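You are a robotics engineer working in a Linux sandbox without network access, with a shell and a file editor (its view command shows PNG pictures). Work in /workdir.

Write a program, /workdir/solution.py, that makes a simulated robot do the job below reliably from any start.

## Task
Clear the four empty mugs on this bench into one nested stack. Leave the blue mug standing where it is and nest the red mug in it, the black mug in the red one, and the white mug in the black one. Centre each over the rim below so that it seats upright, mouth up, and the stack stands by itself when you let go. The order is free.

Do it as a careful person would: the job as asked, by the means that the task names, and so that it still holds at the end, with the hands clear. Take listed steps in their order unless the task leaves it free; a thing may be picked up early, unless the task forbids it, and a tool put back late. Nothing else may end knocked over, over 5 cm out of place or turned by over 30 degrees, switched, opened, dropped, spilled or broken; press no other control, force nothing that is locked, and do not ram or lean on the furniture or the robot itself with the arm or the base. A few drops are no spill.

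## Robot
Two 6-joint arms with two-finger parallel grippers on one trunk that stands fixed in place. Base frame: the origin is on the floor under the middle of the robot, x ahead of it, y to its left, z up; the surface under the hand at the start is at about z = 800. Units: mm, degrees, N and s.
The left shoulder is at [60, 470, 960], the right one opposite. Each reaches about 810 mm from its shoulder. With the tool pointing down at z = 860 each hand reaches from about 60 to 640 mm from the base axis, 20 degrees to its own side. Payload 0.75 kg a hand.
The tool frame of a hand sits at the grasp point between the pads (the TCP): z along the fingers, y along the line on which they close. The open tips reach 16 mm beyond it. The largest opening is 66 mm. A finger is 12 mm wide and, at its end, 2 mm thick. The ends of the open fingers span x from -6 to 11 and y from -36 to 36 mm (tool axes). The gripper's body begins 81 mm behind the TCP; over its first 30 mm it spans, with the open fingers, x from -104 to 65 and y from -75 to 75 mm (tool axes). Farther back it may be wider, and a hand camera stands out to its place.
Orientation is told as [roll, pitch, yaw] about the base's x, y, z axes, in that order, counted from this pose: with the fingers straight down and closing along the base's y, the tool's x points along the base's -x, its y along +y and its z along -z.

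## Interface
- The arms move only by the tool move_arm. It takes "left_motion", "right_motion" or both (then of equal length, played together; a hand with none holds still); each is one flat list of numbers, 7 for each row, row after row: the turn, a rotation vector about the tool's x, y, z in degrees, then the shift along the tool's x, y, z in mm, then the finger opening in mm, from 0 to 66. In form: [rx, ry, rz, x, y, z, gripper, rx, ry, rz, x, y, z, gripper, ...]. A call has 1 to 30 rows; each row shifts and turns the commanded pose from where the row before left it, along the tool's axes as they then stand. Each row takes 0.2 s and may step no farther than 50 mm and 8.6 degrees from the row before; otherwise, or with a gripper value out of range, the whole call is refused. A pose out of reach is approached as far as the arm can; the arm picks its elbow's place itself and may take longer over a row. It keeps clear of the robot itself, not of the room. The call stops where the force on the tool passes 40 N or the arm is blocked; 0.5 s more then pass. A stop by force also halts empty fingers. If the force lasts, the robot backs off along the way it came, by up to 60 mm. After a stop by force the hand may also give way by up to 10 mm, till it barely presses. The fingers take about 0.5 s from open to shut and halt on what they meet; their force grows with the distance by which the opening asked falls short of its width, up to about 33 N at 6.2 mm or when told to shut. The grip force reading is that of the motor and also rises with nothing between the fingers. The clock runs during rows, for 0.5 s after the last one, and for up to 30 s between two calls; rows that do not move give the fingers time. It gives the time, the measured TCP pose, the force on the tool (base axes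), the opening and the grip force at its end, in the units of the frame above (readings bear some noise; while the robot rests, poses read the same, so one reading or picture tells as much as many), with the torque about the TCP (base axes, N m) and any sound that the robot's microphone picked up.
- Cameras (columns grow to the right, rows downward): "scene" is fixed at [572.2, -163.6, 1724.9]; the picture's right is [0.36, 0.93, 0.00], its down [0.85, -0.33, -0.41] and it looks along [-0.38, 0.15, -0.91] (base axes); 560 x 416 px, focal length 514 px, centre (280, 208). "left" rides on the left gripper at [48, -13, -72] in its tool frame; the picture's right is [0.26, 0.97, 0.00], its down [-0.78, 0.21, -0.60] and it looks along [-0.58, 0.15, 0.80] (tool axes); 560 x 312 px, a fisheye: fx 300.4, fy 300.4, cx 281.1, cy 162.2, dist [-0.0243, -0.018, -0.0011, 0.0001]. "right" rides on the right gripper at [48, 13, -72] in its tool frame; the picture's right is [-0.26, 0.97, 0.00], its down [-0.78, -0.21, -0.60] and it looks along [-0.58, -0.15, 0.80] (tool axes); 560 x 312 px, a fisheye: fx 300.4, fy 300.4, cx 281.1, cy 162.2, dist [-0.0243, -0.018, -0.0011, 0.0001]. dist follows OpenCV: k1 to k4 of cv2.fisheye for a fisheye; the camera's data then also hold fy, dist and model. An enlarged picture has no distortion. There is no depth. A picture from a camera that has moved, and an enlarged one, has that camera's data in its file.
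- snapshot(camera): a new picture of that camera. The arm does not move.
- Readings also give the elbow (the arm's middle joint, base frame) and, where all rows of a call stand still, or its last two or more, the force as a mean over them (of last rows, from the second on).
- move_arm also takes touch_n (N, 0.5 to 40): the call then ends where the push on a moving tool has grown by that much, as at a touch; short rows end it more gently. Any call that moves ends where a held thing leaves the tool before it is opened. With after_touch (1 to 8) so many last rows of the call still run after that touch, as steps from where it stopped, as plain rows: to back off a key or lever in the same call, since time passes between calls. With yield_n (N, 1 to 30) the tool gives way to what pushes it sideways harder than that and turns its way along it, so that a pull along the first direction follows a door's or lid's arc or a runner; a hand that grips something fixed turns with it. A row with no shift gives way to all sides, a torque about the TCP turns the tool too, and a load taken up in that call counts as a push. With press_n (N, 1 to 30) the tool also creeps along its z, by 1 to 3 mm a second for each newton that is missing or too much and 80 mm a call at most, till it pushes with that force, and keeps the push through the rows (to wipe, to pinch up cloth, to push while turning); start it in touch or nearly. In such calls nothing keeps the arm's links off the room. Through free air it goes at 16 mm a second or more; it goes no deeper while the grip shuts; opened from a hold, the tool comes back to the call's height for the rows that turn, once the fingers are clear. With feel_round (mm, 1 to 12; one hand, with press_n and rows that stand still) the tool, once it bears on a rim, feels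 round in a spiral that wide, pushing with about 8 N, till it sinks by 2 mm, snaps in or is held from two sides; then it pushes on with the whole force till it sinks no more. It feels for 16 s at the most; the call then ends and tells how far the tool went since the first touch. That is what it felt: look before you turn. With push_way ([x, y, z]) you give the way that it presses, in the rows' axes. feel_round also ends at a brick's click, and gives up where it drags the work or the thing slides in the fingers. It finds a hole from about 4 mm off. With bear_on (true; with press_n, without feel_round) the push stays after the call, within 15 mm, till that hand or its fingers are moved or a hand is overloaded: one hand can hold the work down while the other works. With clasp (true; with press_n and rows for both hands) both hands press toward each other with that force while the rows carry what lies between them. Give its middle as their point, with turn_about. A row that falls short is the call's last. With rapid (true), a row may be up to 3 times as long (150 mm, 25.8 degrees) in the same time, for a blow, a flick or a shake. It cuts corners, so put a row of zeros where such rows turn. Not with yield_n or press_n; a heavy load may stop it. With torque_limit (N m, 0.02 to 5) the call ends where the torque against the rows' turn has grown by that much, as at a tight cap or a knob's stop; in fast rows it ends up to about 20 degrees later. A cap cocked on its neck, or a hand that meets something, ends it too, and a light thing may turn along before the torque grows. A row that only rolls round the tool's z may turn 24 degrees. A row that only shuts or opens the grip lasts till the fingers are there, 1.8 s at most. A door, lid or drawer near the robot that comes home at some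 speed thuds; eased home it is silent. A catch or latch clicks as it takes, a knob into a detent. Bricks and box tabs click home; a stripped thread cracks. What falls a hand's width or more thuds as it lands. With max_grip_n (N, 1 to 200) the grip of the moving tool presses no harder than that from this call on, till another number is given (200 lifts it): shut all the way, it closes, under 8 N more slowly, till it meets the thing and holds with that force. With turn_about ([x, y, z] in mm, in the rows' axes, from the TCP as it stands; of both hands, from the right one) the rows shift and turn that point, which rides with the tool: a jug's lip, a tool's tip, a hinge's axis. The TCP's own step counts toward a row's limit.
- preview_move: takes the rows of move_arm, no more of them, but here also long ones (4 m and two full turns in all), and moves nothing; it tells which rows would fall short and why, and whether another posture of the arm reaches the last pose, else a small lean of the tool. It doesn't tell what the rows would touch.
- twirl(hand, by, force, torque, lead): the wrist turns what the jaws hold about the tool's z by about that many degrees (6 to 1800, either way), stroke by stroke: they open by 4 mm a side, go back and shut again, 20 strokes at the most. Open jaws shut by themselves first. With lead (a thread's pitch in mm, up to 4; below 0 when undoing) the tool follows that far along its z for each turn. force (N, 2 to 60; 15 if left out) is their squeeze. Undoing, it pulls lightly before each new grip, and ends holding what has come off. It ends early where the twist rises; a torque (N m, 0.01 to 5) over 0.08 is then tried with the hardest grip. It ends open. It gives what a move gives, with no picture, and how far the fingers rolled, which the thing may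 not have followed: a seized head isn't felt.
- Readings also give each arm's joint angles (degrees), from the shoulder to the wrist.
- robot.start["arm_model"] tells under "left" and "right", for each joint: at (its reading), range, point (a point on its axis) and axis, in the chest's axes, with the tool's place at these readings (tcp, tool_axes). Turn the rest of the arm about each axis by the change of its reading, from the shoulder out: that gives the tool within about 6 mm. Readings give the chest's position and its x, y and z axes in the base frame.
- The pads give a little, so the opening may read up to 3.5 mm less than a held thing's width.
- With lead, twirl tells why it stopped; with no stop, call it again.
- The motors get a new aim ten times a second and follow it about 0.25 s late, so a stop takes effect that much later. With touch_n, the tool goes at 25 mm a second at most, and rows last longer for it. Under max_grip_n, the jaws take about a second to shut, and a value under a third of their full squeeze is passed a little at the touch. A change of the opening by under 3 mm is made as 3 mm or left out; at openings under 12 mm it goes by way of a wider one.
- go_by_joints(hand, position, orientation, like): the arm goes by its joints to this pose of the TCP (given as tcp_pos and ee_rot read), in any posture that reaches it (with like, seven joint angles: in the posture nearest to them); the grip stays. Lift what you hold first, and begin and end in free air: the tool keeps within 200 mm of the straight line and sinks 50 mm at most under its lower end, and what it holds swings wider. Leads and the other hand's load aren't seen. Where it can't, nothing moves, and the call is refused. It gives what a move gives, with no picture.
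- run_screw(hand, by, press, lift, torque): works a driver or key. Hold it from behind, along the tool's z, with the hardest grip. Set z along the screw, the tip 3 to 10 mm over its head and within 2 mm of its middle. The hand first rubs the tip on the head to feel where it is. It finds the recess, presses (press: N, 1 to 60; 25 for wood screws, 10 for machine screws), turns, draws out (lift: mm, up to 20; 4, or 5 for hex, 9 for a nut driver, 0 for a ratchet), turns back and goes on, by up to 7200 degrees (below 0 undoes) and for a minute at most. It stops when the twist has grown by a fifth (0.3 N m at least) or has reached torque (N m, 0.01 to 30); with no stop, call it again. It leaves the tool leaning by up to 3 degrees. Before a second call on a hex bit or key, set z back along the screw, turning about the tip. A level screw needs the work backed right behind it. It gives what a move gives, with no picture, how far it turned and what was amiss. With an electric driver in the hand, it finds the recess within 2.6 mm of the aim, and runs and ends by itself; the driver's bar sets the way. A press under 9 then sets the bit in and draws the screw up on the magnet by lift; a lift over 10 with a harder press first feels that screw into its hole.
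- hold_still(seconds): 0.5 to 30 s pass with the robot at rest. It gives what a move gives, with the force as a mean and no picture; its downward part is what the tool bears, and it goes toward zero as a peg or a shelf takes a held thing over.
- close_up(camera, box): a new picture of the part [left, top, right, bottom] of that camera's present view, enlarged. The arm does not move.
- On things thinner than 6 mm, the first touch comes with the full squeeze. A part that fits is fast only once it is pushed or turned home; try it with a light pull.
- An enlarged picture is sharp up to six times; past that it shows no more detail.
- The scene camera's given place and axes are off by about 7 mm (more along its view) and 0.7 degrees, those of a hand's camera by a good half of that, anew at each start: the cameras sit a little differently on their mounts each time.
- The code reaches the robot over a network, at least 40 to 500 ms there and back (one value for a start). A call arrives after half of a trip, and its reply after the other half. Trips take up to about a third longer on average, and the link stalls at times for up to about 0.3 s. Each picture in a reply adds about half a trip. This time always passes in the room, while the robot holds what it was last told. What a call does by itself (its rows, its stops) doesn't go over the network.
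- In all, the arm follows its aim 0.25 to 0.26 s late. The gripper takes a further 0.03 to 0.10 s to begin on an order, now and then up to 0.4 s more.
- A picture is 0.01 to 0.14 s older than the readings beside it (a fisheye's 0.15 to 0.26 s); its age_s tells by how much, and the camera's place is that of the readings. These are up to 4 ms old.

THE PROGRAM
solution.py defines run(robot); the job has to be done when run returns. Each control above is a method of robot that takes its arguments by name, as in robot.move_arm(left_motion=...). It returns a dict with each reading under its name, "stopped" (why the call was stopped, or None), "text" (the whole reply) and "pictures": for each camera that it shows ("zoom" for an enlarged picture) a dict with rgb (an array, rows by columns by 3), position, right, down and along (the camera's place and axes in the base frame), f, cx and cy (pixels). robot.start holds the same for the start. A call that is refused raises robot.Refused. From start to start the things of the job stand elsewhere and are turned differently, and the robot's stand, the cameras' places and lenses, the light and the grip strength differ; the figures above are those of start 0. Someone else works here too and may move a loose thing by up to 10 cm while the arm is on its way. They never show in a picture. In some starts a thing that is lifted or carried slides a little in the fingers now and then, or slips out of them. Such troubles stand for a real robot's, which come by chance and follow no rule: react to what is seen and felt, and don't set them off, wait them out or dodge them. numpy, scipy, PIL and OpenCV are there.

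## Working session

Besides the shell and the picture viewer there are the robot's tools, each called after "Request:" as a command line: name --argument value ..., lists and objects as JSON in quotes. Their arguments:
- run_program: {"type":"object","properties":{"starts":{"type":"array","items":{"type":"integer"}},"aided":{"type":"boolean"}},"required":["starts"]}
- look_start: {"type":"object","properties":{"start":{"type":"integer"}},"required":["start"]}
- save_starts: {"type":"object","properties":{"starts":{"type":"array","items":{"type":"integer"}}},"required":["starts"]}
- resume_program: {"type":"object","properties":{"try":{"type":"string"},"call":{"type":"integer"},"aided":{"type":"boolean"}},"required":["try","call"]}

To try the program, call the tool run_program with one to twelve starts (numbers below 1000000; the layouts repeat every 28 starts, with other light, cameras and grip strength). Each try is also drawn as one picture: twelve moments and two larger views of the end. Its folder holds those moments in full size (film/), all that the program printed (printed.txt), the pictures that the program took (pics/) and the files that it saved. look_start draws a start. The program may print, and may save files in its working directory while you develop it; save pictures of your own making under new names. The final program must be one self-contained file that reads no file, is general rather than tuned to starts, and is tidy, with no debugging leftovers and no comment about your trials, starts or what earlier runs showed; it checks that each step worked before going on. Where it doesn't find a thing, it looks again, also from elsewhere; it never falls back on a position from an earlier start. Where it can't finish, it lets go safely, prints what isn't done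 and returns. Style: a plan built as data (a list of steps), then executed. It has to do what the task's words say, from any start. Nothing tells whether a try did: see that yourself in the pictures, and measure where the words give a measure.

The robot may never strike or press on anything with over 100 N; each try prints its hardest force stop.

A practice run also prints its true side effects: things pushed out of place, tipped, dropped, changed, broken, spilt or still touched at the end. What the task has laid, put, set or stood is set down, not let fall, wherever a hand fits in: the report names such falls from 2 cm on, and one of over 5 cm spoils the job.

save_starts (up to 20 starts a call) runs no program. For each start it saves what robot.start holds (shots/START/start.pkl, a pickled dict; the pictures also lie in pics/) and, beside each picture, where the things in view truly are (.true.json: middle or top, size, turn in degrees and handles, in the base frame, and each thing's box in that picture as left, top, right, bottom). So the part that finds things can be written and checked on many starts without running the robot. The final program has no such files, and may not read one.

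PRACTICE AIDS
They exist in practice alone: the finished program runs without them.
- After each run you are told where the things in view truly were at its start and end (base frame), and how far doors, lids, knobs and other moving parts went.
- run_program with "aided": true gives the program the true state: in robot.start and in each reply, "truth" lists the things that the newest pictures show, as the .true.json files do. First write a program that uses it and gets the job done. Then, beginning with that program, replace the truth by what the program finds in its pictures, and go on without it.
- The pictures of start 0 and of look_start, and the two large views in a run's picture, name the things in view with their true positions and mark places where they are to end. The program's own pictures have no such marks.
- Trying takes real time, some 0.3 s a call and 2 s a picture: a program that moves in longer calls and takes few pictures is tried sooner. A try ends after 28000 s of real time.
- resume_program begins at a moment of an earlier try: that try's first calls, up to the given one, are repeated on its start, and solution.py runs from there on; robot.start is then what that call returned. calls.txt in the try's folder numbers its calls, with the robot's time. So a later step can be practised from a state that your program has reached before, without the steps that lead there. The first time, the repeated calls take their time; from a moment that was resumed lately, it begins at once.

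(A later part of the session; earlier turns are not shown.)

```bash
cd /workdir && cat parts/17_fallen.py parts/20_arm.py
```

```text
def edge_field(image, faint):
    """Edges as vectors of twice their angle, so that either side may be the paler one."""
    down, right = np.gradient(np.atleast_3d(cv2.GaussianBlur(image, (0, 0), 0.8)), axis=(0, 1))
    field = np.dstack([(right ** 2 - down ** 2).sum(axis=2), (2 * right * down).sum(axis=2)])
    return field / (np.linalg.norm(field, axis=2, keepdims=True) + faint)


def drawing(view, mug, shrink):
    """The edge field of a mug's outline and near end in a shrunken picture, and its corner."""
    rim, radial = mug.rim, spokes(mug.rim.axis, 24)
    mouth, sole = rim.centre + GLAZE_RADIUS * radial, rim.foot + FOOT_RADIUS * radial
    body = np.vstack([rim.centre - LIP * rim.axis + MUG_RADIUS * radial, mouth, sole,
                      rim.foot + 5 * rim.axis + FLANK[-1, 0] * radial])
    end = mouth if rim.axis @ (view.eye - mug.middle) > 0 else sole
    parts = [(view.project(part) + 0.5) * shrink for part in (body, end, mug.on_handle(HANDLE_LOOP))]
    corner = np.vstack(parts).min(axis=0).astype(int) - 6
    size = np.vstack(parts).max(axis=0).astype(int) + 7 - corner
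    body, end, handle = (np.int32(4 * (part - corner)) for part in parts)
    mask = np.zeros(4 * size[::-1], np.float32)
    cv2.fillConvexPoly(mask, cv2.convexHull(body), 1.0)
    cv2.polylines(mask, [handle], False, 1.0, round(36 * shrink * view.scale(mug.middle)))
    cv2.fillConvexPoly(mask, cv2.convexHull(end), 2.0)
    field = edge_field(cv2.resize(mask, size, interpolation=cv2.INTER_AREA), 0.1)
    return field / np.linalg.norm(field, axis=2).sum(), corner


def match_rest(view, place, spread, azimuths):
    """The resting mug near a place that fits the picture best; `seen` tells how well."""
    place = np.array([*place[:2], BENCH + MUG_RADIUS])
    shrink = min(0.6 / view.scale(place), 1.0)
    field = edge_field(cv2.resize(np.sqrt(view.rgb), None, fx=shrink, fy=shrink,
                                  interpolation=cv2.INTER_AREA), 0.04)
    to_pixels = (view.project(place + np.eye(3)[:2]) - view.project(place)) * shrink
    span, pad = int(spread * np.abs(to_pixels).max()) + 1, 200
    field = np.pad(field, ((pad, pad), (pad, pad), (0, 0)))
    best = None
    for azimuth, rest in itertools.product(azimuths, RESTS):
        outline, corner = drawing(view, Mug.resting(place, azimuth, rest), shrink)
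        (left, top), (height, width) = corner + pad - span, outline.shape[:2]
        window = field[top:top + height + 2 * span, left:left + width + 2 * span]
        _, fit, _, at = cv2.minMaxLoc(cv2.matchTemplate(window, outline, cv2.TM_CCORR))
        if best is None or fit > best.rim.seen:
            best = Mug.resting(place[:2] + np.linalg.solve(to_pixels.T, np.subtract(at, span)),
                              azimuth, rest)
            best.rim.seen = fit
    return best


def changed_places(view, earlier):
    """Places that cover the patches of the bench where a mug may have come or gone."""
    now, then = (np.sqrt(cv2.GaussianBlur(v.rgb, (0, 0), 1.0)) for v in (view, earlier))
    grid = bench_grid(BENCH + MUG_RADIUS, 5.0)
    pixels = view.project(grid)
    changed = (view.sample(np.abs(now - then).max(axis=2), pixels) > 1.0) & view.shows(pixels)
    share = cv2.GaussianBlur(np.float32(changed), (0, 0), 5.0)
    return spaced(grid[share > 0.3][np.argsort(-share[share > 0.3])], 55.0)[:12]


def body_colour(view, mug):
    """The colour of a fallen mug, judged against the bench round it."""
    near_side = unit(np.cross(mug.rim.axis, np.cross(view.eye - mug.middle, mug.rim.axis)))
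    body = mug.middle + MUG_RADIUS * near_side + 15 * spokes(near_side, 24)
    glaze, bench = (np.median(view.sample(view.rgb, view.project(points)), axis=0) + 1.0
                    for points in (body, mug.middle + 80 * spokes(UP, 48)))
    red, green, blue = glaze / bench
    if red > 1.7 * green:
        return "red"
    if blue > 1.6 * red:
        return "blue"
    return "white" if green > 1.1 else "black"


# ---------------------------------------------------------------- arms

OPEN = 66.0
TOOL_DOWN = np.diag([-1.0, 1.0, -1.0])
# Waist, shoulder, elbow, forearm roll, wrist pitch, wrist roll.  Plans keep within these limits,
# which leave room for corrections before an end stop, the stretched elbow or the straight wrist.
JOINT_LOW = np.array([-120.0, -75.0, 40.0, -120.0, 16.0, -160.0])
JOINT_HIGH = np.array([120.0, 60.0, 155.0, 120.0, 114.0, 160.0])
STRETCHED = 60.0                                # below this elbow angle, friction may read as 40 N
LEAST_FOLD = 47.0                               # below this one, it often does
# A moving joint trails its command by its sag plus, against the motion, its friction.
JOINT_SAG = np.array([0.0, -0.4, 0.0, 0.0, -0.1, 0.0])
JOINT_FRICTION = np.array([0.17, 0.95, 0.5, 0.3, 0.35, 0.3])
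JOINT_NEAR = np.array([0.03, 0.04, 0.05, 0.15, 0.12, 0.2])
# The gripper as balls in the tool's frame; a finger's y counts from the face of its pad.
FINGER_BALLS = [(1, 2, 9, 7), (2, 6, -12, 11), (3, 14, -38, 18), (0, 22, -66, 24)]
HAND_BALLS = [(0, -50, -105, 30), (0, 0, -105, 30), (0, 50, -105, 30), (-75, 0, -102, 34),
              (0, 0, -145, 38), (0, 0, -195, 40)]
# The corners of a finger's outline, as the hand's own camera sees it.
FINGER_OUTLINE = np.array([[14.5, 15.9, -18], [7.8, 0.5, 16], [-1.8, 0.1, 16], [-18.4, 4.1, -35]])


@dataclass
class Pose:
    """Place and axes of a tool; both may hold a whole batch."""
    place: np.ndarray
    axes: np.ndarray

    def shifted(self, by):
        return Pose(self.place + by, self.axes)

    def turned(self, turn, pivot):
        return Pose(pivot + turn @ (self.place - pivot), turn @ self.axes)

    def carry(self, points):
        """Points given in the tool's frame, in the base frame."""
        return self.place[..., None, :] + points @ np.swapaxes(self.axes, -1, -2)

    def __getitem__(self, index):
        return Pose(self.place[index], self.axes[index])


def between(a, b, step, turn):
    """Even steps from pose a up to pose b, none longer than `step` or `turn`."""
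    swing = Rotation.from_matrix(a.axes.T @ b.axes).as_rotvec()
    count = math.ceil(max(np.linalg.norm(b.place - a.place) / step,
                          np.degrees(np.linalg.norm(swing)) / turn, 1.0))
    return [Pose(a.place + share * (b.place - a.place),
                 a.axes @ Rotation.from_rotvec(share * swing).as_matrix())
            for share in np.linspace(0, 1, count + 1)[1:]]


def mount_error(view, tool, opening):
    """How far a hand's camera lies off its given place in the tool's frame, going by its fingers."""
    shade = cv2.GaussianBlur(np.sqrt(view.rgb.max(axis=2)), (0, 0), 1.6)
    slope = np.stack(np.gradient(shade)[::-1], axis=-1)
    slope /= np.linalg.norm(slope, axis=-1, keepdims=True) + 0.25
    edges = [np.linspace(a, b, count) + [0, opening / 2, 0]
             for (a, b), count in zip(itertools.pairwise(FINGER_OUTLINE), (14, 7, 16))]
    points, normals = [], []
    for edge, sign in itertools.product(edges, (1, -1)):
        along = np.gradient(view.project(tool.carry(edge * [1, sign, 1])), axis=0)
        points += list(edge[1:-1] * [1, sign, 1])
        normals += list(sign * unit(along)[1:-1, ::-1] * [-1, 1])
    best = np.zeros(3)
    for steps in (np.arange(-14.0, 15.0), np.arange(-0.9, 1.0, 0.3)):
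        errors = best + np.array(list(itertools.product(steps, repeat=3)))
        pixels = view.project(tool.carry(np.array(points) - errors[:, None]))
        fit = np.sum(view.sample(slope, pixels) * normals, axis=-1).mean(axis=1)
        best = errors[np.argmax(fit)]
    return best if fit.max() > 0.55 else None


class Arm:
    """Kinematics of one arm, and moves that make up for the friction in its joints."""

    def __init__(self, robot, side):
        self.robot, self.side = robot, side
        start = robot.start
        model = start["arm_model"][side]
        shoulder, elbow, wrist = (np.array(model["point"][i]) for i in (1, 3, 5))
        self.shoulder = shoulder + start["chest position"]
        self.upper, self.fore, self.hand = (
            np.linalg.norm(b - a) for a, b in itertools.pairwise(
                (shoulder, elbow, wrist, np.array(model["tcp"]))))
        self.bend = angle_between(UP, elbow - shoulder) * np.sign(
            np.cross(UP, elbow - shoulder) @ model["axis"][1]) - model["at"][1]
        self.range = np.delete(model["range"], 2, axis=0).T + [[1.0], [-1.0]]
        self.read(start)
        self.command = self.pose
        self.opening = OPEN
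        self.routes = 0                         # planned so far: each search takes a new seed
        self.load = ()                          # balls round what it holds, in the tool's frame
        self.sag, self.friction, self.way = JOINT_SAG, JOINT_FRICTION, np.zeros(6)
        camera = View(start["pictures"][side])
        self.camera = Pose(self.pose.axes.T @ (camera.eye - self.pose.place),
                           self.pose.axes.T @ camera.axes.T)
        self.mount = mount_error(camera, self.pose, self.width)

    @property
    def load_axis(self):
        return unit(self.load[0, :3] - self.load[1, :3])

    def read(self, reply):
        turn = Rotation.from_euler("xyz", reply[f"{self.side}_ee_rot"], degrees=True)
        self.pose = Pose(np.array(reply[f"{self.side}_tcp_pos"], float),
                         turn.as_matrix() @ TOOL_DOWN)
        self.joints = self.solve(self.pose)
        self.width = reply[f"{self.side}_width"]

    def links(self, joints):
        """Elbow, wrist and tool pose for joint angles."""
        waist, lift, fold, roll, pitch, twist = np.moveaxis(joints, -1, 0)
        base = spin(2, waist)
        fore = base @ spin(1, lift + fold)
        axes = fore @ spin(2, roll) @ spin(1, pitch) @ spin(2, twist)
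        elbow = self.shoulder + self.upper * (base @ spin(1, lift + self.bend))[..., 2]
        wrist = elbow + self.fore * fore[..., 2]
        return elbow, wrist, Pose(wrist + self.hand * axes[..., 2], axes)

    def tool(self, joints):
        return self.links(joints)[2]

    def balls(self, joints, opening, load=()):
        """Balls (x, y, z, radius) that cover the fingers, the hand, a load and the forearm."""
        elbow, wrist, tool = self.links(joints)
        fingers = [(x, sign * (opening / 2 + y), z, r)
                   for x, y, z, r in FINGER_BALLS for sign in (1, -1)]
        hand = np.array([*fingers, *HAND_BALLS, (*self.camera.place, 20.0), *load])
        forearm = np.stack([wrist + t * (elbow - wrist) for t in (0.2, 0.45, 0.7, 1.0)], axis=-2)
        centres = np.concatenate([tool.carry(hand[:, :3]), forearm], axis=-2)
        radii = np.concatenate([hand[:, 3], [38.0, 38.0, 38.0, 50.0]])
        return np.concatenate([centres, np.broadcast_to(radii[:, None], centres[..., :1].shape)],
                              axis=-1)

    def solve(self, pose):
        """Joint angles for a tool pose; out of reach, those of the arm nearly stretched."""
        x, y, z = np.moveaxis(pose.place - self.hand * pose.axes[..., 2] - self.shoulder, -1, 0)
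        cosine = (x * x + y * y + z * z - self.upper ** 2 - self.fore ** 2) / (
            2 * self.upper * self.fore)
        knee = np.arccos(np.clip(cosine, -1, 0.975))
        waist = np.degrees(np.arctan2(y, x))
        lift = np.degrees(np.arctan2(np.hypot(x, y), z) - np.arctan2(
            self.fore * np.sin(knee), self.upper + self.fore * np.cos(knee))) - self.bend
        fold = np.degrees(knee) + self.bend
        m = np.swapaxes(spin(2, waist) @ spin(1, lift + fold), -1, -2) @ pose.axes
        wrist = np.degrees([np.arctan2(m[..., 1, 2], m[..., 0, 2]),
                            np.arccos(np.clip(m[..., 2, 2], -1, 1)),
                            np.arctan2(m[..., 2, 1], -m[..., 2, 0])])
        return np.stack([waist, lift, fold, *wrist], axis=-1)

    def follow(self, poses):
        """Send the command through the poses, one row each unless a step is too long for that.

        Returns False if a stretched arm was stopped by what may be its own friction.
        """
        stops = [self.command]
        for pose in poses:
            stops += between(stops[-1], pose, 45.0, 8.0)
        rows = [[*Rotation.from_matrix(a.axes.T @ b.axes).as_rotvec(degrees=True),
                 *(a.axes.T @ (b.place - a.place)), self.opening]
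                for a, b in itertools.pairwise(stops)]
        for first in range(0, len(rows), 30):
            motion = [float(v) for row in rows[first:first + 30] for v in row]
            reply = self.robot.move_arm(**{f"{self.side}_motion": motion})
            self.read(reply)
            if reply["stopped"]:
                self.command = self.pose
                if "force" in reply["stopped"] and self.joints[2] < STRETCHED:
                    return False
                raise Setback(f"the {self.side} arm was stopped ({reply['stopped']})")
            if "out of reach" in reply["text"]:
                self.command = self.pose
                self.robot.go_by_joints(hand=self.side, position=reply[f"{self.side}_tcp_pos"],
                                        orientation=reply[f"{self.side}_ee_rot"],
                                        like=reply[f"{self.side}_joint angles"])
                raise Setback(f"the {self.side} arm fell short")
            self.command = stops[min(first + 30, len(rows))]
        return True

    def trace(self, path):
        """Take the joints along a path, leading each by its sag and friction, and learn those."""
        before = anchor = self.joints
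        lead = self.solve(self.command) - before
        way, commands = np.zeros(6), []
        for joints in path:
            due = np.abs(joints - anchor) > JOINT_NEAR
            way = np.where(due, np.sign(joints - anchor), way)
            anchor = np.where(due, joints, anchor)
            lead = np.where(way != 0, self.sag + way * self.friction, lead)
            commands.append(np.clip(np.where(way != 0, joints, anchor) + lead, *self.range))
        if not self.follow([self.tool(q) for q in commands + commands[-1:]]):
            return
        stuck = (np.abs(self.joints - before) < JOINT_NEAR / 2) & (
            way * (path[-1] - self.joints) > JOINT_NEAR)
        trail = commands[-1] - self.joints + 0.1 * way * stuck
        if np.abs(self.joints - before).max() < 20:
            turned = way * self.way < 0
            self.friction = np.clip(self.friction + turned * way * (trail - lead) / 2,
                                    0.4 * JOINT_FRICTION, 1.8 * JOINT_FRICTION)
        self.sag = np.where(way != 0, np.clip(trail - way * self.friction, -2.0, 2.0), self.sag)
        self.way = np.where(way != 0, way, self.way)

    def travel(self, waypoints, pace=30.0):
        """Move smoothly through joint waypoints, at most `pace` mm a row."""
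        if not len(self.load):
            self.sag = JOINT_SAG
        corners = np.array([self.joints, *waypoints])
        path = np.concatenate([corners[:1]] + [np.linspace(a, b, 41)[1:]
                                               for a, b in itertools.pairwise(corners)])
        tools = self.tool(path)
        turns = Rotation.from_matrix(tools.axes)
        effort = np.max([np.linalg.norm(np.diff(tools.place, axis=0), axis=1) / pace,
                         np.degrees((turns[:-1].inv() * turns[1:]).magnitude()) / (0.2 * pace),
                         np.abs(np.diff(path, axis=0)).max(axis=1) / (0.3 * pace)], axis=0)
        done = np.concatenate([[0.0], np.cumsum(effort + 1e-9)])
        count = math.ceil(done[-1]) + 3
        speed = np.minimum(np.minimum(np.arange(1, count + 1), np.arange(count, 0, -1)), 4)
        marks = np.cumsum(speed) / speed.sum() * done[-1]
        self.trace(np.stack([np.interp(marks, done, column) for column in path.T], axis=1))

    def glide(self, target, pace=8.0):
        """Move the tool along a straight line."""
        self.trace([self.solve(pose) for pose in between(self.pose, target, pace, 2.0)])

    def settle(self, target, near, blocked=np.inf):
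        """Glide to a pose until the readings agree with it; returns the distance left.

        If a glide ends farther off than `blocked`, the hand does not push on.
        """
        for _ in range(4):
            self.glide(target)
            turn = Rotation.from_matrix(self.pose.axes.T @ target.axes).magnitude()
            left = np.linalg.norm(target.place - self.pose.place)
            if left > blocked or (left < near and math.degrees(turn) < 0.7 * near):
                break
        return left

    def grip(self, opening):
        self.opening = opening
        still = [0.0] * 6 + [opening]
        reply = self.robot.move_arm(**{f"{self.side}_motion": still * 4})
        self.read(reply)
        if reply["stopped"]:
            self.command = self.pose
            raise Setback(f"the {self.side} hand was stopped ({reply['stopped']})")

    def lean_into_reach(self, pose, pivot):
        """Lean a pose back about a point as far as the arm needs; also returns that angle."""
        for angle in range(30):
            leaned = pose.turned(pose.axes @ spin(1, -angle) @ pose.axes.T, pivot)
            if self.solve(leaned)[2] > LEAST_FOLD:
                break
        return leaned, angle

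    def look(self):
        picture = self.robot.snapshot(camera=self.side)["pictures"][self.side]
        if self.mount is None:
            self.mount = mount_error(View(picture), self.pose, self.width)
        return View(picture, 0.0 if self.mount is None else self.pose.axes @ self.mount)

    def aimed(self, target, azimuth, dip, distance, roll):
        """Tool pose that puts the target in the middle of this hand's picture."""
        camera = spin(2, azimuth) @ spin(1, 90.0 + dip) @ spin(2, 90.0 + roll)
        axes = camera @ self.camera.axes.T
        place = target - np.asarray(distance)[..., None] * camera[..., 2] - axes @ self.camera.place
        return Pose(place, axes)


def close_up(robot, camera, view, points, margin):
    """An enlarged picture of the points, with a margin in mm round them; None if out of view."""
    points = np.atleast_2d(points)
    pixels, border = view.project(points), margin * view.scale(points.mean(axis=0))
    if not view.shows(pixels).all():
        return None
    low = np.maximum(pixels.min(axis=0) - border, 0)
    high = np.minimum(pixels.max(axis=0) + border, view.pale.shape[::-1])
    reply = robot.close_up(camera=camera, box=[float(v) for v in (*low, *high)])
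    return View(reply["pictures"]["zoom"], view.off)
```

```bash
cd /workdir && cat parts/30_plan.py
```

```text
# ---------------------------------------------------------------- planning

# By the hand's lean: how far the TCP lies ahead of the mug's axis, aside of it and below the rim.
# A leaning finger spans a chord of the mouth, which has to be short and centred.
PINCHES = {-45: (-3.5, 35.2, 6.5), -30: (-3.5, 36.0, 12.0), 15: (5.0, 37.3, 12.0),
           25: (5.0, 36.8, 12.0), 35: (6.5, 36.0, 10.5), 45: (7.5, 35.2, 8.0), 55: (6.0, 35.2, 2.0)}
GRIP_OPENING = 42.0
LEANS = (15.0, 25.0, 35.0, 45.0)                # the hand leans back to reach far and high
RIGHTING_LEANS = (-45.0, -30.0, 25.0, 35.0, 45.0, 55.0)         # for a fallen mug
SETTLED_LEAN = 20.0                             # a mug that slides turns till no more lean is left
HEADINGS = np.arange(-180.0, 180.0, 10.0)
LIFT = 60.0                                     # takes the fingers off a rim
POISE = 38.0                                    # leaves their tips just short of it
CARRY = 32.0                                    # a mug travels this low over the bench
PUSH_HEIGHT = BENCH + 48.0                      # the fingertips pass over a fallen mug's handle
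OVER_FALLEN = 80.0                              # from there, this takes them clear of the mug
CLUTTER = (560.0, 970.0)                        # equipment may stand beyond this x, up to this z
HOVER = 45.0                                    # gap over the stack before the camera steers
ASIDE = 100.0                                   # a mug waits there while the stack is measured


@dataclass
class Grasp:
    """A pinch on the rim: by which arm, leaning how far, on which side of the mug."""
    arm: Arm
    lean: float
    side: int

    def slid(self, share):
        """The grasp when the mug has turned in the fingers by a share of what it may."""
        settled = np.clip(self.lean, -SETTLED_LEAN, SETTLED_LEAN)
        return replace(self, lean=self.lean + share * (settled - self.lean))

    def pose(self, rim, heading):
        axes = spin(2, heading) @ spin(1, -self.lean) @ TOOL_DOWN
        ahead, aside, depth = (np.interp(self.lean, list(PINCHES), column)
                               for column in zip(*PINCHES.values()))
        offset = ahead * level(heading) + self.side * aside * axes[..., 1] - depth * UP
        tipped = turn_onto(UP, rim.axis)
        return Pose(rim.centre + offset @ tipped.T, tipped @ axes)

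    def look_pose(self, rim, heading):
        """A pose short of the rim from which the hand's camera sees all of it."""
        back = LIFT * UP - np.interp(self.lean, (-55, 15, 55), (-62, 26, 56)) * level(heading)
        return self.pose(rim, heading).shifted(back @ turn_onto(UP, rim.axis).T)

    @property
    def aside(self):
        return np.array([0.0, math.copysign(ASIDE, self.arm.shoulder[1]), 0.0])

    def wait_pose(self, rim, heading):
        return self.pose(rim, heading).shifted(HOVER * UP + self.aside)

    def held_centre(self, tool):
        """Where the middle of the rim is if it sits in the fingers as meant."""
        meant = self.pose(Rim(np.zeros(3), UP), 0.0)
        return tool.place - tool.axes @ meant.axes.T @ meant.place

    def load(self, handle):
        """Balls round the held mug in the tool's frame, as gripped and as it may slide."""
        mug = Mug(Rim(np.zeros(3), UP), handle)
        balls = mug.balls()
        tools = (grasp.pose(mug.rim, 0.0) for grasp in (self, self.slid(1.0)))
        return np.vstack([np.hstack([(balls[:, :3] - tool.place) @ tool.axes, balls[:, 3:]])
                          for tool in tools])


@dataclass
class Transfer:
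    """How a mug gets from its place to a goal, and the posture of the arm that watches."""
    cost: float
    grasp: Grasp
    pick_heading: float
    goal: Rim
    goal_heading: float
    watch_posture: np.ndarray | None

    def moved(self, mug):
        return Mug(Rim(self.goal.centre, UP), mug.handle + self.goal_heading - self.pick_heading)


def gap_between(balls, others):
    """The least gap from each set of balls to another set."""
    apart = np.linalg.norm(balls[..., :, None, :3] - others[:, :3], axis=-1)
    return (apart - balls[..., 3:] - others[:, 3]).min(axis=(-1, -2))


def over_bench(balls):
    return (balls[..., 2] - balls[..., 3] - BENCH).min(axis=-1)


def body_gap(balls, mug):
    """The least gap from each set of balls to a mug's body."""
    local = (balls[..., :3] - mug.middle) @ turn_onto(UP, mug.rim.axis)
    out = np.linalg.norm(local[..., :2], axis=-1) - MUG_RADIUS
    over = np.abs(local[..., 2]) - MUG_HEIGHT / 2
    outside = np.hypot(np.maximum(out, 0), np.maximum(over, 0))
    return (outside + np.minimum(np.maximum(out, over), 0) - balls[..., 3]).min(axis=-1)


def room(balls, mugs):
    """The least gap from each set of balls to the mugs and their handles."""
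    gap = np.full(balls.shape[:-2], np.inf)
    for mug in mugs:
        gap = np.min([gap, body_gap(balls, mug), gap_between(balls, mug.handle_balls())], axis=0)
    return gap


def trespass(balls):
    """How deep each set of balls reaches in among the equipment at the back of the bench."""
    depth = np.minimum(balls[..., 0] - CLUTTER[0], CLUTTER[1] - balls[..., 2]) + balls[..., 3]
    return np.maximum(depth.max(axis=-1), 0)


def strain(joints):
    """Cost of a posture: it grows toward the joints' limits and is infinite beyond them."""
    spare = np.minimum(joints - JOINT_LOW, JOINT_HIGH - joints)
    cost = 3 * np.exp(-np.maximum(spare, 0) / [10, 8, 12, 20, 8, 15]).sum(axis=-1)
    return np.where(spare.min(axis=-1) > 0, cost, np.inf)


def crowding(gap, least):
    """Cost of a gap: it grows as the gap shrinks and is infinite below the least."""
    return np.where(gap > least, 3 * np.exp(-np.maximum(gap - least, 0) / 15), np.inf)


def reach_costs(arm, poses, mugs, opening=GRIP_OPENING):
    """For each heading, the cost of the worst of these tool poses."""
    joints = np.array([arm.solve(pose) for pose in poses])
    balls = arm.balls(joints, opening)
    gap = np.minimum(room(balls, mugs), over_bench(balls) + 10)
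    return (strain(joints) + crowding(gap, 18.0) + trespass(balls) / 20).max(axis=0)


def pick_costs(grasp, mug, others):
    pose = grasp.pose(mug.rim, HEADINGS)
    poses = [pose, pose.shifted(LIFT * UP), pose.shifted(POISE * mug.rim.axis),
             grasp.look_pose(mug.rim, HEADINGS)]
    off_handle = np.abs(wrap(HEADINGS + 90 * grasp.side - mug.handle))
    return reach_costs(grasp.arm, poses, others) + crowding(off_handle, 50.0) / 2


def place_costs(grasp, goal, others, handle):
    """For each heading, the cost of standing a mug at a goal; `handle` counts from the heading."""
    pose = grasp.pose(goal, HEADINGS)
    poses = [pose, pose.shifted(LIFT * UP), grasp.slid(0.4).pose(goal, HEADINGS)]
    handles = np.array([Mug(goal, heading + handle).handle_balls() for heading in HEADINGS])
    beside = [mug for mug in others if mug.middle[2] > goal.foot[2]]
    return reach_costs(grasp.arm, poses, others) + crowding(room(handles, beside), 20.0)


def hidden_share(eyes, points, balls, size):
    """For each eye, the share of the points hidden by the balls, scaled by `size`."""
    rays = points - eyes[:, None]
    length = np.linalg.norm(rays, axis=-1, keepdims=True)
    to_ball = balls[..., :3] - eyes[:, None]
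    along = np.clip((rays / length) @ np.swapaxes(to_ball, -1, -2), 0, length)
    miss = np.sum(to_ball ** 2, axis=-1)[:, None] - 2 * along * (
        (rays / length) @ np.swapaxes(to_ball, -1, -2)) + along ** 2
    return np.any(miss < (size * balls[..., None, :, 3]) ** 2, axis=-1).mean(axis=1)


def plan_watch(watcher, grasp, load, heading, goal, mugs):
    """Cost and joints of the best posture from which to watch a rim come down to its goal."""
    centre = goal.centre
    azimuth, dip, distance, roll = (v.ravel() for v in np.meshgrid(
        np.arange(-165.0, 180.0, 15.0), (38.0, 45.0, 52.0), (240.0, 280.0, 320.0),
        np.arange(-150.0, 151.0, 30.0)))
    joints = watcher.solve(watcher.aimed(centre, azimuth, dip, distance, roll))
    cost = strain(joints) / 2 + np.abs(dip - 45) / 15 + (distance - 240) / 80 + np.abs(roll) / 200
    joints, cost = joints[np.isfinite(cost)], cost[np.isfinite(cost)]
    if not len(cost):
        return np.inf, None
    balls = watcher.balls(joints, OPEN)
    eyes = watcher.tool(joints).carry(watcher.camera.place[None])[:, 0]
    seat = grasp.pose(goal, heading)
    seated, raised, waiting = (
        grasp.arm.balls(grasp.arm.solve(pose), GRIP_OPENING, held) for pose, held in (
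            (seat, ()), (seat.shifted(LIFT * UP), ()), (grasp.wait_pose(goal, heading), load)))
    cost += crowding(gap_between(balls, np.vstack([seated, raised, waiting])), 45.0)
    cost += crowding(room(balls, mugs), 40.0) + trespass(balls) / 20
    rim = centre + GLAZE_RADIUS * spokes(UP, 36)
    rims = np.vstack([rim - PITCH * UP, rim, rim + HOVER * UP])
    cost += 20 * hidden_share(eyes, rim, seated, 0.85)
    cost += 20 * hidden_share(eyes, rim - PITCH * UP, waiting, 1.2)
    cost += 25 * hidden_share(eyes, rims, balls[:, :2 * len(FINGER_BALLS)], 1.3)
    return cost.min(), joints[np.argmin(cost)]


def plan_lookout(arm, target, mugs):
    """Joints that point a hand's camera at a target from well above the mugs, or None."""
    azimuth, dip, distance, roll = (v.ravel() for v in np.meshgrid(
        np.arange(-90.0, 91.0, 15.0), (45.0, 55.0, 65.0), (280.0, 380.0),
        np.arange(-150.0, 181.0, 30.0)))
    joints = arm.solve(arm.aimed(target, azimuth, dip, distance, roll))
    balls = arm.balls(joints, OPEN)
    cost = (strain(joints) + crowding(room(balls, mugs), 50.0) + crowding(over_bench(balls), 190.0)
            - distance / 25)
    return joints[np.argmin(cost)] if np.isfinite(cost.min()) else None


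def plan_transfer(arms, mug, others, goal, failed, watched):
    """The best way to take a mug to a goal, or None; grasps that have failed count as worse."""
    options = []
    leans = RIGHTING_LEANS if mug.tilt > FALLEN else LEANS
    for (arm, other), lean, side in itertools.product((arms, arms[::-1]), leans, (1, -1)):
        grasp = Grasp(arm, lean, side)
        pick = pick_costs(grasp, mug, others)
        pick_heading = HEADINGS[np.argmin(pick)]
        place = place_costs(grasp, goal, others, mug.handle - pick_heading)
        cost = pick.min() + abs(lean) / 15 + 2 * failed.count(grasp)
        options += [(cost + place[k], grasp, other, pick_heading, HEADINGS[k])
                    for k in np.argsort(place)[:5]]
    best = None
    for cost, grasp, other, pick_heading, goal_heading in sorted(options, key=lambda o: o[0]):
        limit = best.cost if best else np.inf
        if cost >= limit:
            break
        extra, posture = 0.0, None
        if watched:
            load = grasp.load(mug.handle - pick_heading)
            extra, posture = plan_watch(other, grasp, load, goal_heading, goal, others)
        if cost + extra < limit:
            best = Transfer(cost + extra, grasp, pick_heading, goal, goal_heading, posture)
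    return best


def righting_cost(arms, mug, others):
    """Cost of the easiest grasp of a fallen mug."""
    return min(pick_costs(Grasp(*choice), mug, others).min()
               for choice in itertools.product(arms, RIGHTING_LEANS, (1, -1)))


def pushes(arms, mug, others, front):
    """The ways for shut fingers to push a fallen mug: cost, outcome, arm and poses of each.

    Pushed sideways near one end, it swings about the other; pushed on an end, it slides.
    It has to stay behind x = `front`.
    """
    tight = min(room(mug.balls(), others) - 4, 12.0)
    headings, leans, twists = (v.ravel() for v in np.meshgrid(
        HEADINGS[::2], (5.0, 20.0, 35.0, 50.0), np.arange(0.0, 360.0, 60.0)))
    axes = spin(2, headings) @ spin(1, -leans) @ TOOL_DOWN @ spin(2, twists)
    for end, sense in itertools.product((1, -1), (1, -1, 0)):
        out = end * level(azimuth_of(mug.rim.axis))
        way = sense * np.cross(UP, out) if sense else -out
        pivot = np.array([*mug.middle[:2], PUSH_HEIGHT]) - 30 * out
        lever = 57 * out - (MUG_RADIUS + 8) * way if sense else 86 * out
        places = [pivot + lever - 25 * way + rise * UP for rise in (OVER_FALLEN, 0.0)]
        over, beside = (Pose(place, axes) for place in places)
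        costs = np.array([reach_costs(arm, [over, beside], others, 0.0) + crowding(
            body_gap(arm.balls(arm.solve(beside), 0.0), mug), 10.0 if sense else 20.0)
            for arm in arms])
        for stroke in np.arange(0.0, 91.0, 15.0):
            slide = stroke * way * (sense == 0)
            pushed = mug.pushed(pivot, sense * stroke, slide)
            places.append(pivot + spin(2, sense * stroke) @ lever + slide)
            ends = [Pose(places[-1] + rise * UP, axes) for rise in (0.0, OVER_FALLEN)]
            costs = np.maximum(costs, [reach_costs(arm, ends, others, 0.0) for arm in arms])
            if (costs.min() == np.inf or room(pushed.balls(), others) < tight
                    or trespass(pushed.balls()) > max(trespass(mug.balls()) + 10, 30)
                    or pushed.middle[0] < min(front, mug.middle[0] - 5)):
                break
            if stroke >= 30:
                k, j = np.unravel_index(np.argmin(costs + leans / 20), costs.shape)
                yield (costs[k, j] + stroke / 45, pushed, arms[k],
                       [Pose(place, axes[j]) for place in places])


def plan_push(arms, mug, others, front):
    """Arm and poses of the first of the fewest pushes that make a fallen mug graspable, or None."""
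    states, tried = [(0.0, mug, None)], [mug]
    for _ in range(6):
        reached = [(cost + more, pushed, first or push) for cost, state, first in states
                   for more, pushed, *push in pushes(arms, state, others, front)]
        states, options = [], []
        for cost, pushed, first in sorted(reached, key=lambda state: state[0]):
            if len(states) < 20 and all(pushed.distance(other) > 28 for other in tried):
                tried.append(pushed)
                states.append((cost, pushed, first))
                grasps = [righting_cost(arms, pushed.pushed(pushed.middle, by), others)
                          for by in (-10, 10)]
                if min(grasps) < np.inf:
                    options.append((cost + np.minimum(grasps, 25).mean(), first))
        if options:
            return min(options, key=lambda option: option[0])[1]
    return None


def free_spots(arms, spots, mugs):
    """Rims of a mug on free places between known spots, those that both arms reach best first."""
    places = np.concatenate([np.linspace(a, b, 9)[:, :2] for a in spots for b in spots])
    places = np.unique(np.round(places / 20) * 20, axis=0)
    free = np.min([np.linalg.norm(places - mug.middle[:2], axis=1) for mug in mugs], axis=0)
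    far = np.max([np.linalg.norm(places - arm.shoulder[:2], axis=1) for arm in arms], axis=0)
    order = np.argsort(far - np.minimum(free, 160))
    chosen = spaced(places[order][free[order] > 125], 35.0)[:16]
    return [Rim(np.array([*place, LEVELS[0]]), UP) for place in chosen]


def rate_routes(arm, corners, mugs, other_arm):
    """Costs of routes through joint waypoints; infinite for one that may touch something."""
    path = np.concatenate([np.linspace(corners[:, k], corners[:, k + 1], 8, axis=1)
                           for k in range(corners.shape[1] - 1)], axis=1)
    balls = arm.balls(path, arm.opening, arm.load)
    other_balls = other_arm.balls(other_arm.joints, other_arm.opening, other_arm.load)
    gap = np.min([room(balls, mugs), over_bench(balls) + 30,
                  gap_between(balls, other_balls) - 15], axis=0)
    tools = arm.tool(path)
    # Near its ends a route may be as tight as they are.
    from_ends = np.linalg.norm(tools.place[:, :, None] - tools.place[:, None, [0, -1]], axis=-1)
    end_gaps = gap[:, None, [0, -1]]
    wanted = np.minimum((end_gaps + 0.25 * from_ends).min(axis=-1), 55.0)
    least = np.minimum((end_gaps + 0.05 * from_ends).min(axis=-1) - 8, 22.0)
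    outside = np.maximum(JOINT_LOW - corners, corners - JOINT_HIGH)[:, 1:-1].max(axis=(1, 2))
    cost = (np.abs(np.diff(path, axis=1)).max(axis=2).sum(axis=1) + 20 * np.maximum(outside, 0)
            + 8 * np.maximum(wanted - gap, 0).max(axis=1) + 4 * trespass(balls).max(axis=1))
    if len(arm.load):                           # keep it upright, low and off the bench's edge
        steps = np.linalg.norm(np.diff(tools.place, axis=1), axis=-1)
        tilt = np.degrees(np.arccos(np.clip((tools.axes @ arm.load_axis)[..., 2], -1, 1)))
        x, _, z = np.moveaxis(tools.carry(arm.load[:1, :3])[:, :, 0], -1, 0)
        nearer = np.maximum(np.minimum(x[:, :1], x[:, -1:]) - x, 0)
        cost += np.sum(steps * (tilt / 40 + (z - LEVELS[0]) / 150 + nearer / 40)[:, 1:], axis=1)
    return cost + 1e4 * np.maximum(least - gap, 0).max(axis=1), np.all(gap >= least, axis=1)


def plan_route(arm, goal, mugs, other_arm):
    """Joint waypoints to a posture, clear of the mugs and the other arm: a random search."""
    rng = np.random.default_rng(arm.routes)
    arm.routes += 1
    count, vias = 160, 3
    start, end = arm.pose.place, arm.tool(goal).place
    share = np.sort(rng.uniform(0, 1, (count, vias, 1)), axis=1)
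    place = start + share * (end - start)
    if len(arm.load):
        place[:count // 2, :2, 2], place[:count // 2, 2, 2] = min(start[2], end[2]), end[2]
    place += rng.uniform([-130, -130, 0], [90, 130, 230], (count, 1, 3)) * rng.uniform(
        0, 1, (count, 1, 3)) ** [1, 1, 2]
    share[0, :, 0] = np.linspace(0, 1, vias + 2)[1:-1]
    place[0] = arm.tool(arm.joints + share[0] * (goal - arm.joints)).place
    for scatter in (50.0, 30.0, 15.0, 0.0):
        axes = arm.tool(arm.joints + share * (goal - arm.joints)).axes
        if len(arm.load):
            axes = turn_onto(axes @ arm.load_axis, UP) @ axes
        ends = [np.broadcast_to(joints, (count, 1, 6)) for joints in (arm.joints, goal)]
        corners = np.concatenate([ends[0], arm.solve(Pose(place, axes)), ends[1]], axis=1)
        cost, clear = rate_routes(arm, corners, mugs, other_arm)
        best = np.argmin(cost)
        if clear[best] and cost[best] < np.abs(goal - arm.joints).max() + 25:
            break
        vary = rng.normal(0, scatter, (count, vias, 4)) * (rng.uniform(0, 1, (count, vias, 4)) < 0.5)
        vary[0] = 0
        place, share = place[best] + vary[..., :3], np.clip(share[best] + vary[..., 3:] / 300, 0, 1)
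    if not clear[best]:
        raise Setback(f"there is no clear way for the {arm.side} arm")
    return list(corners[best, 1:])
```

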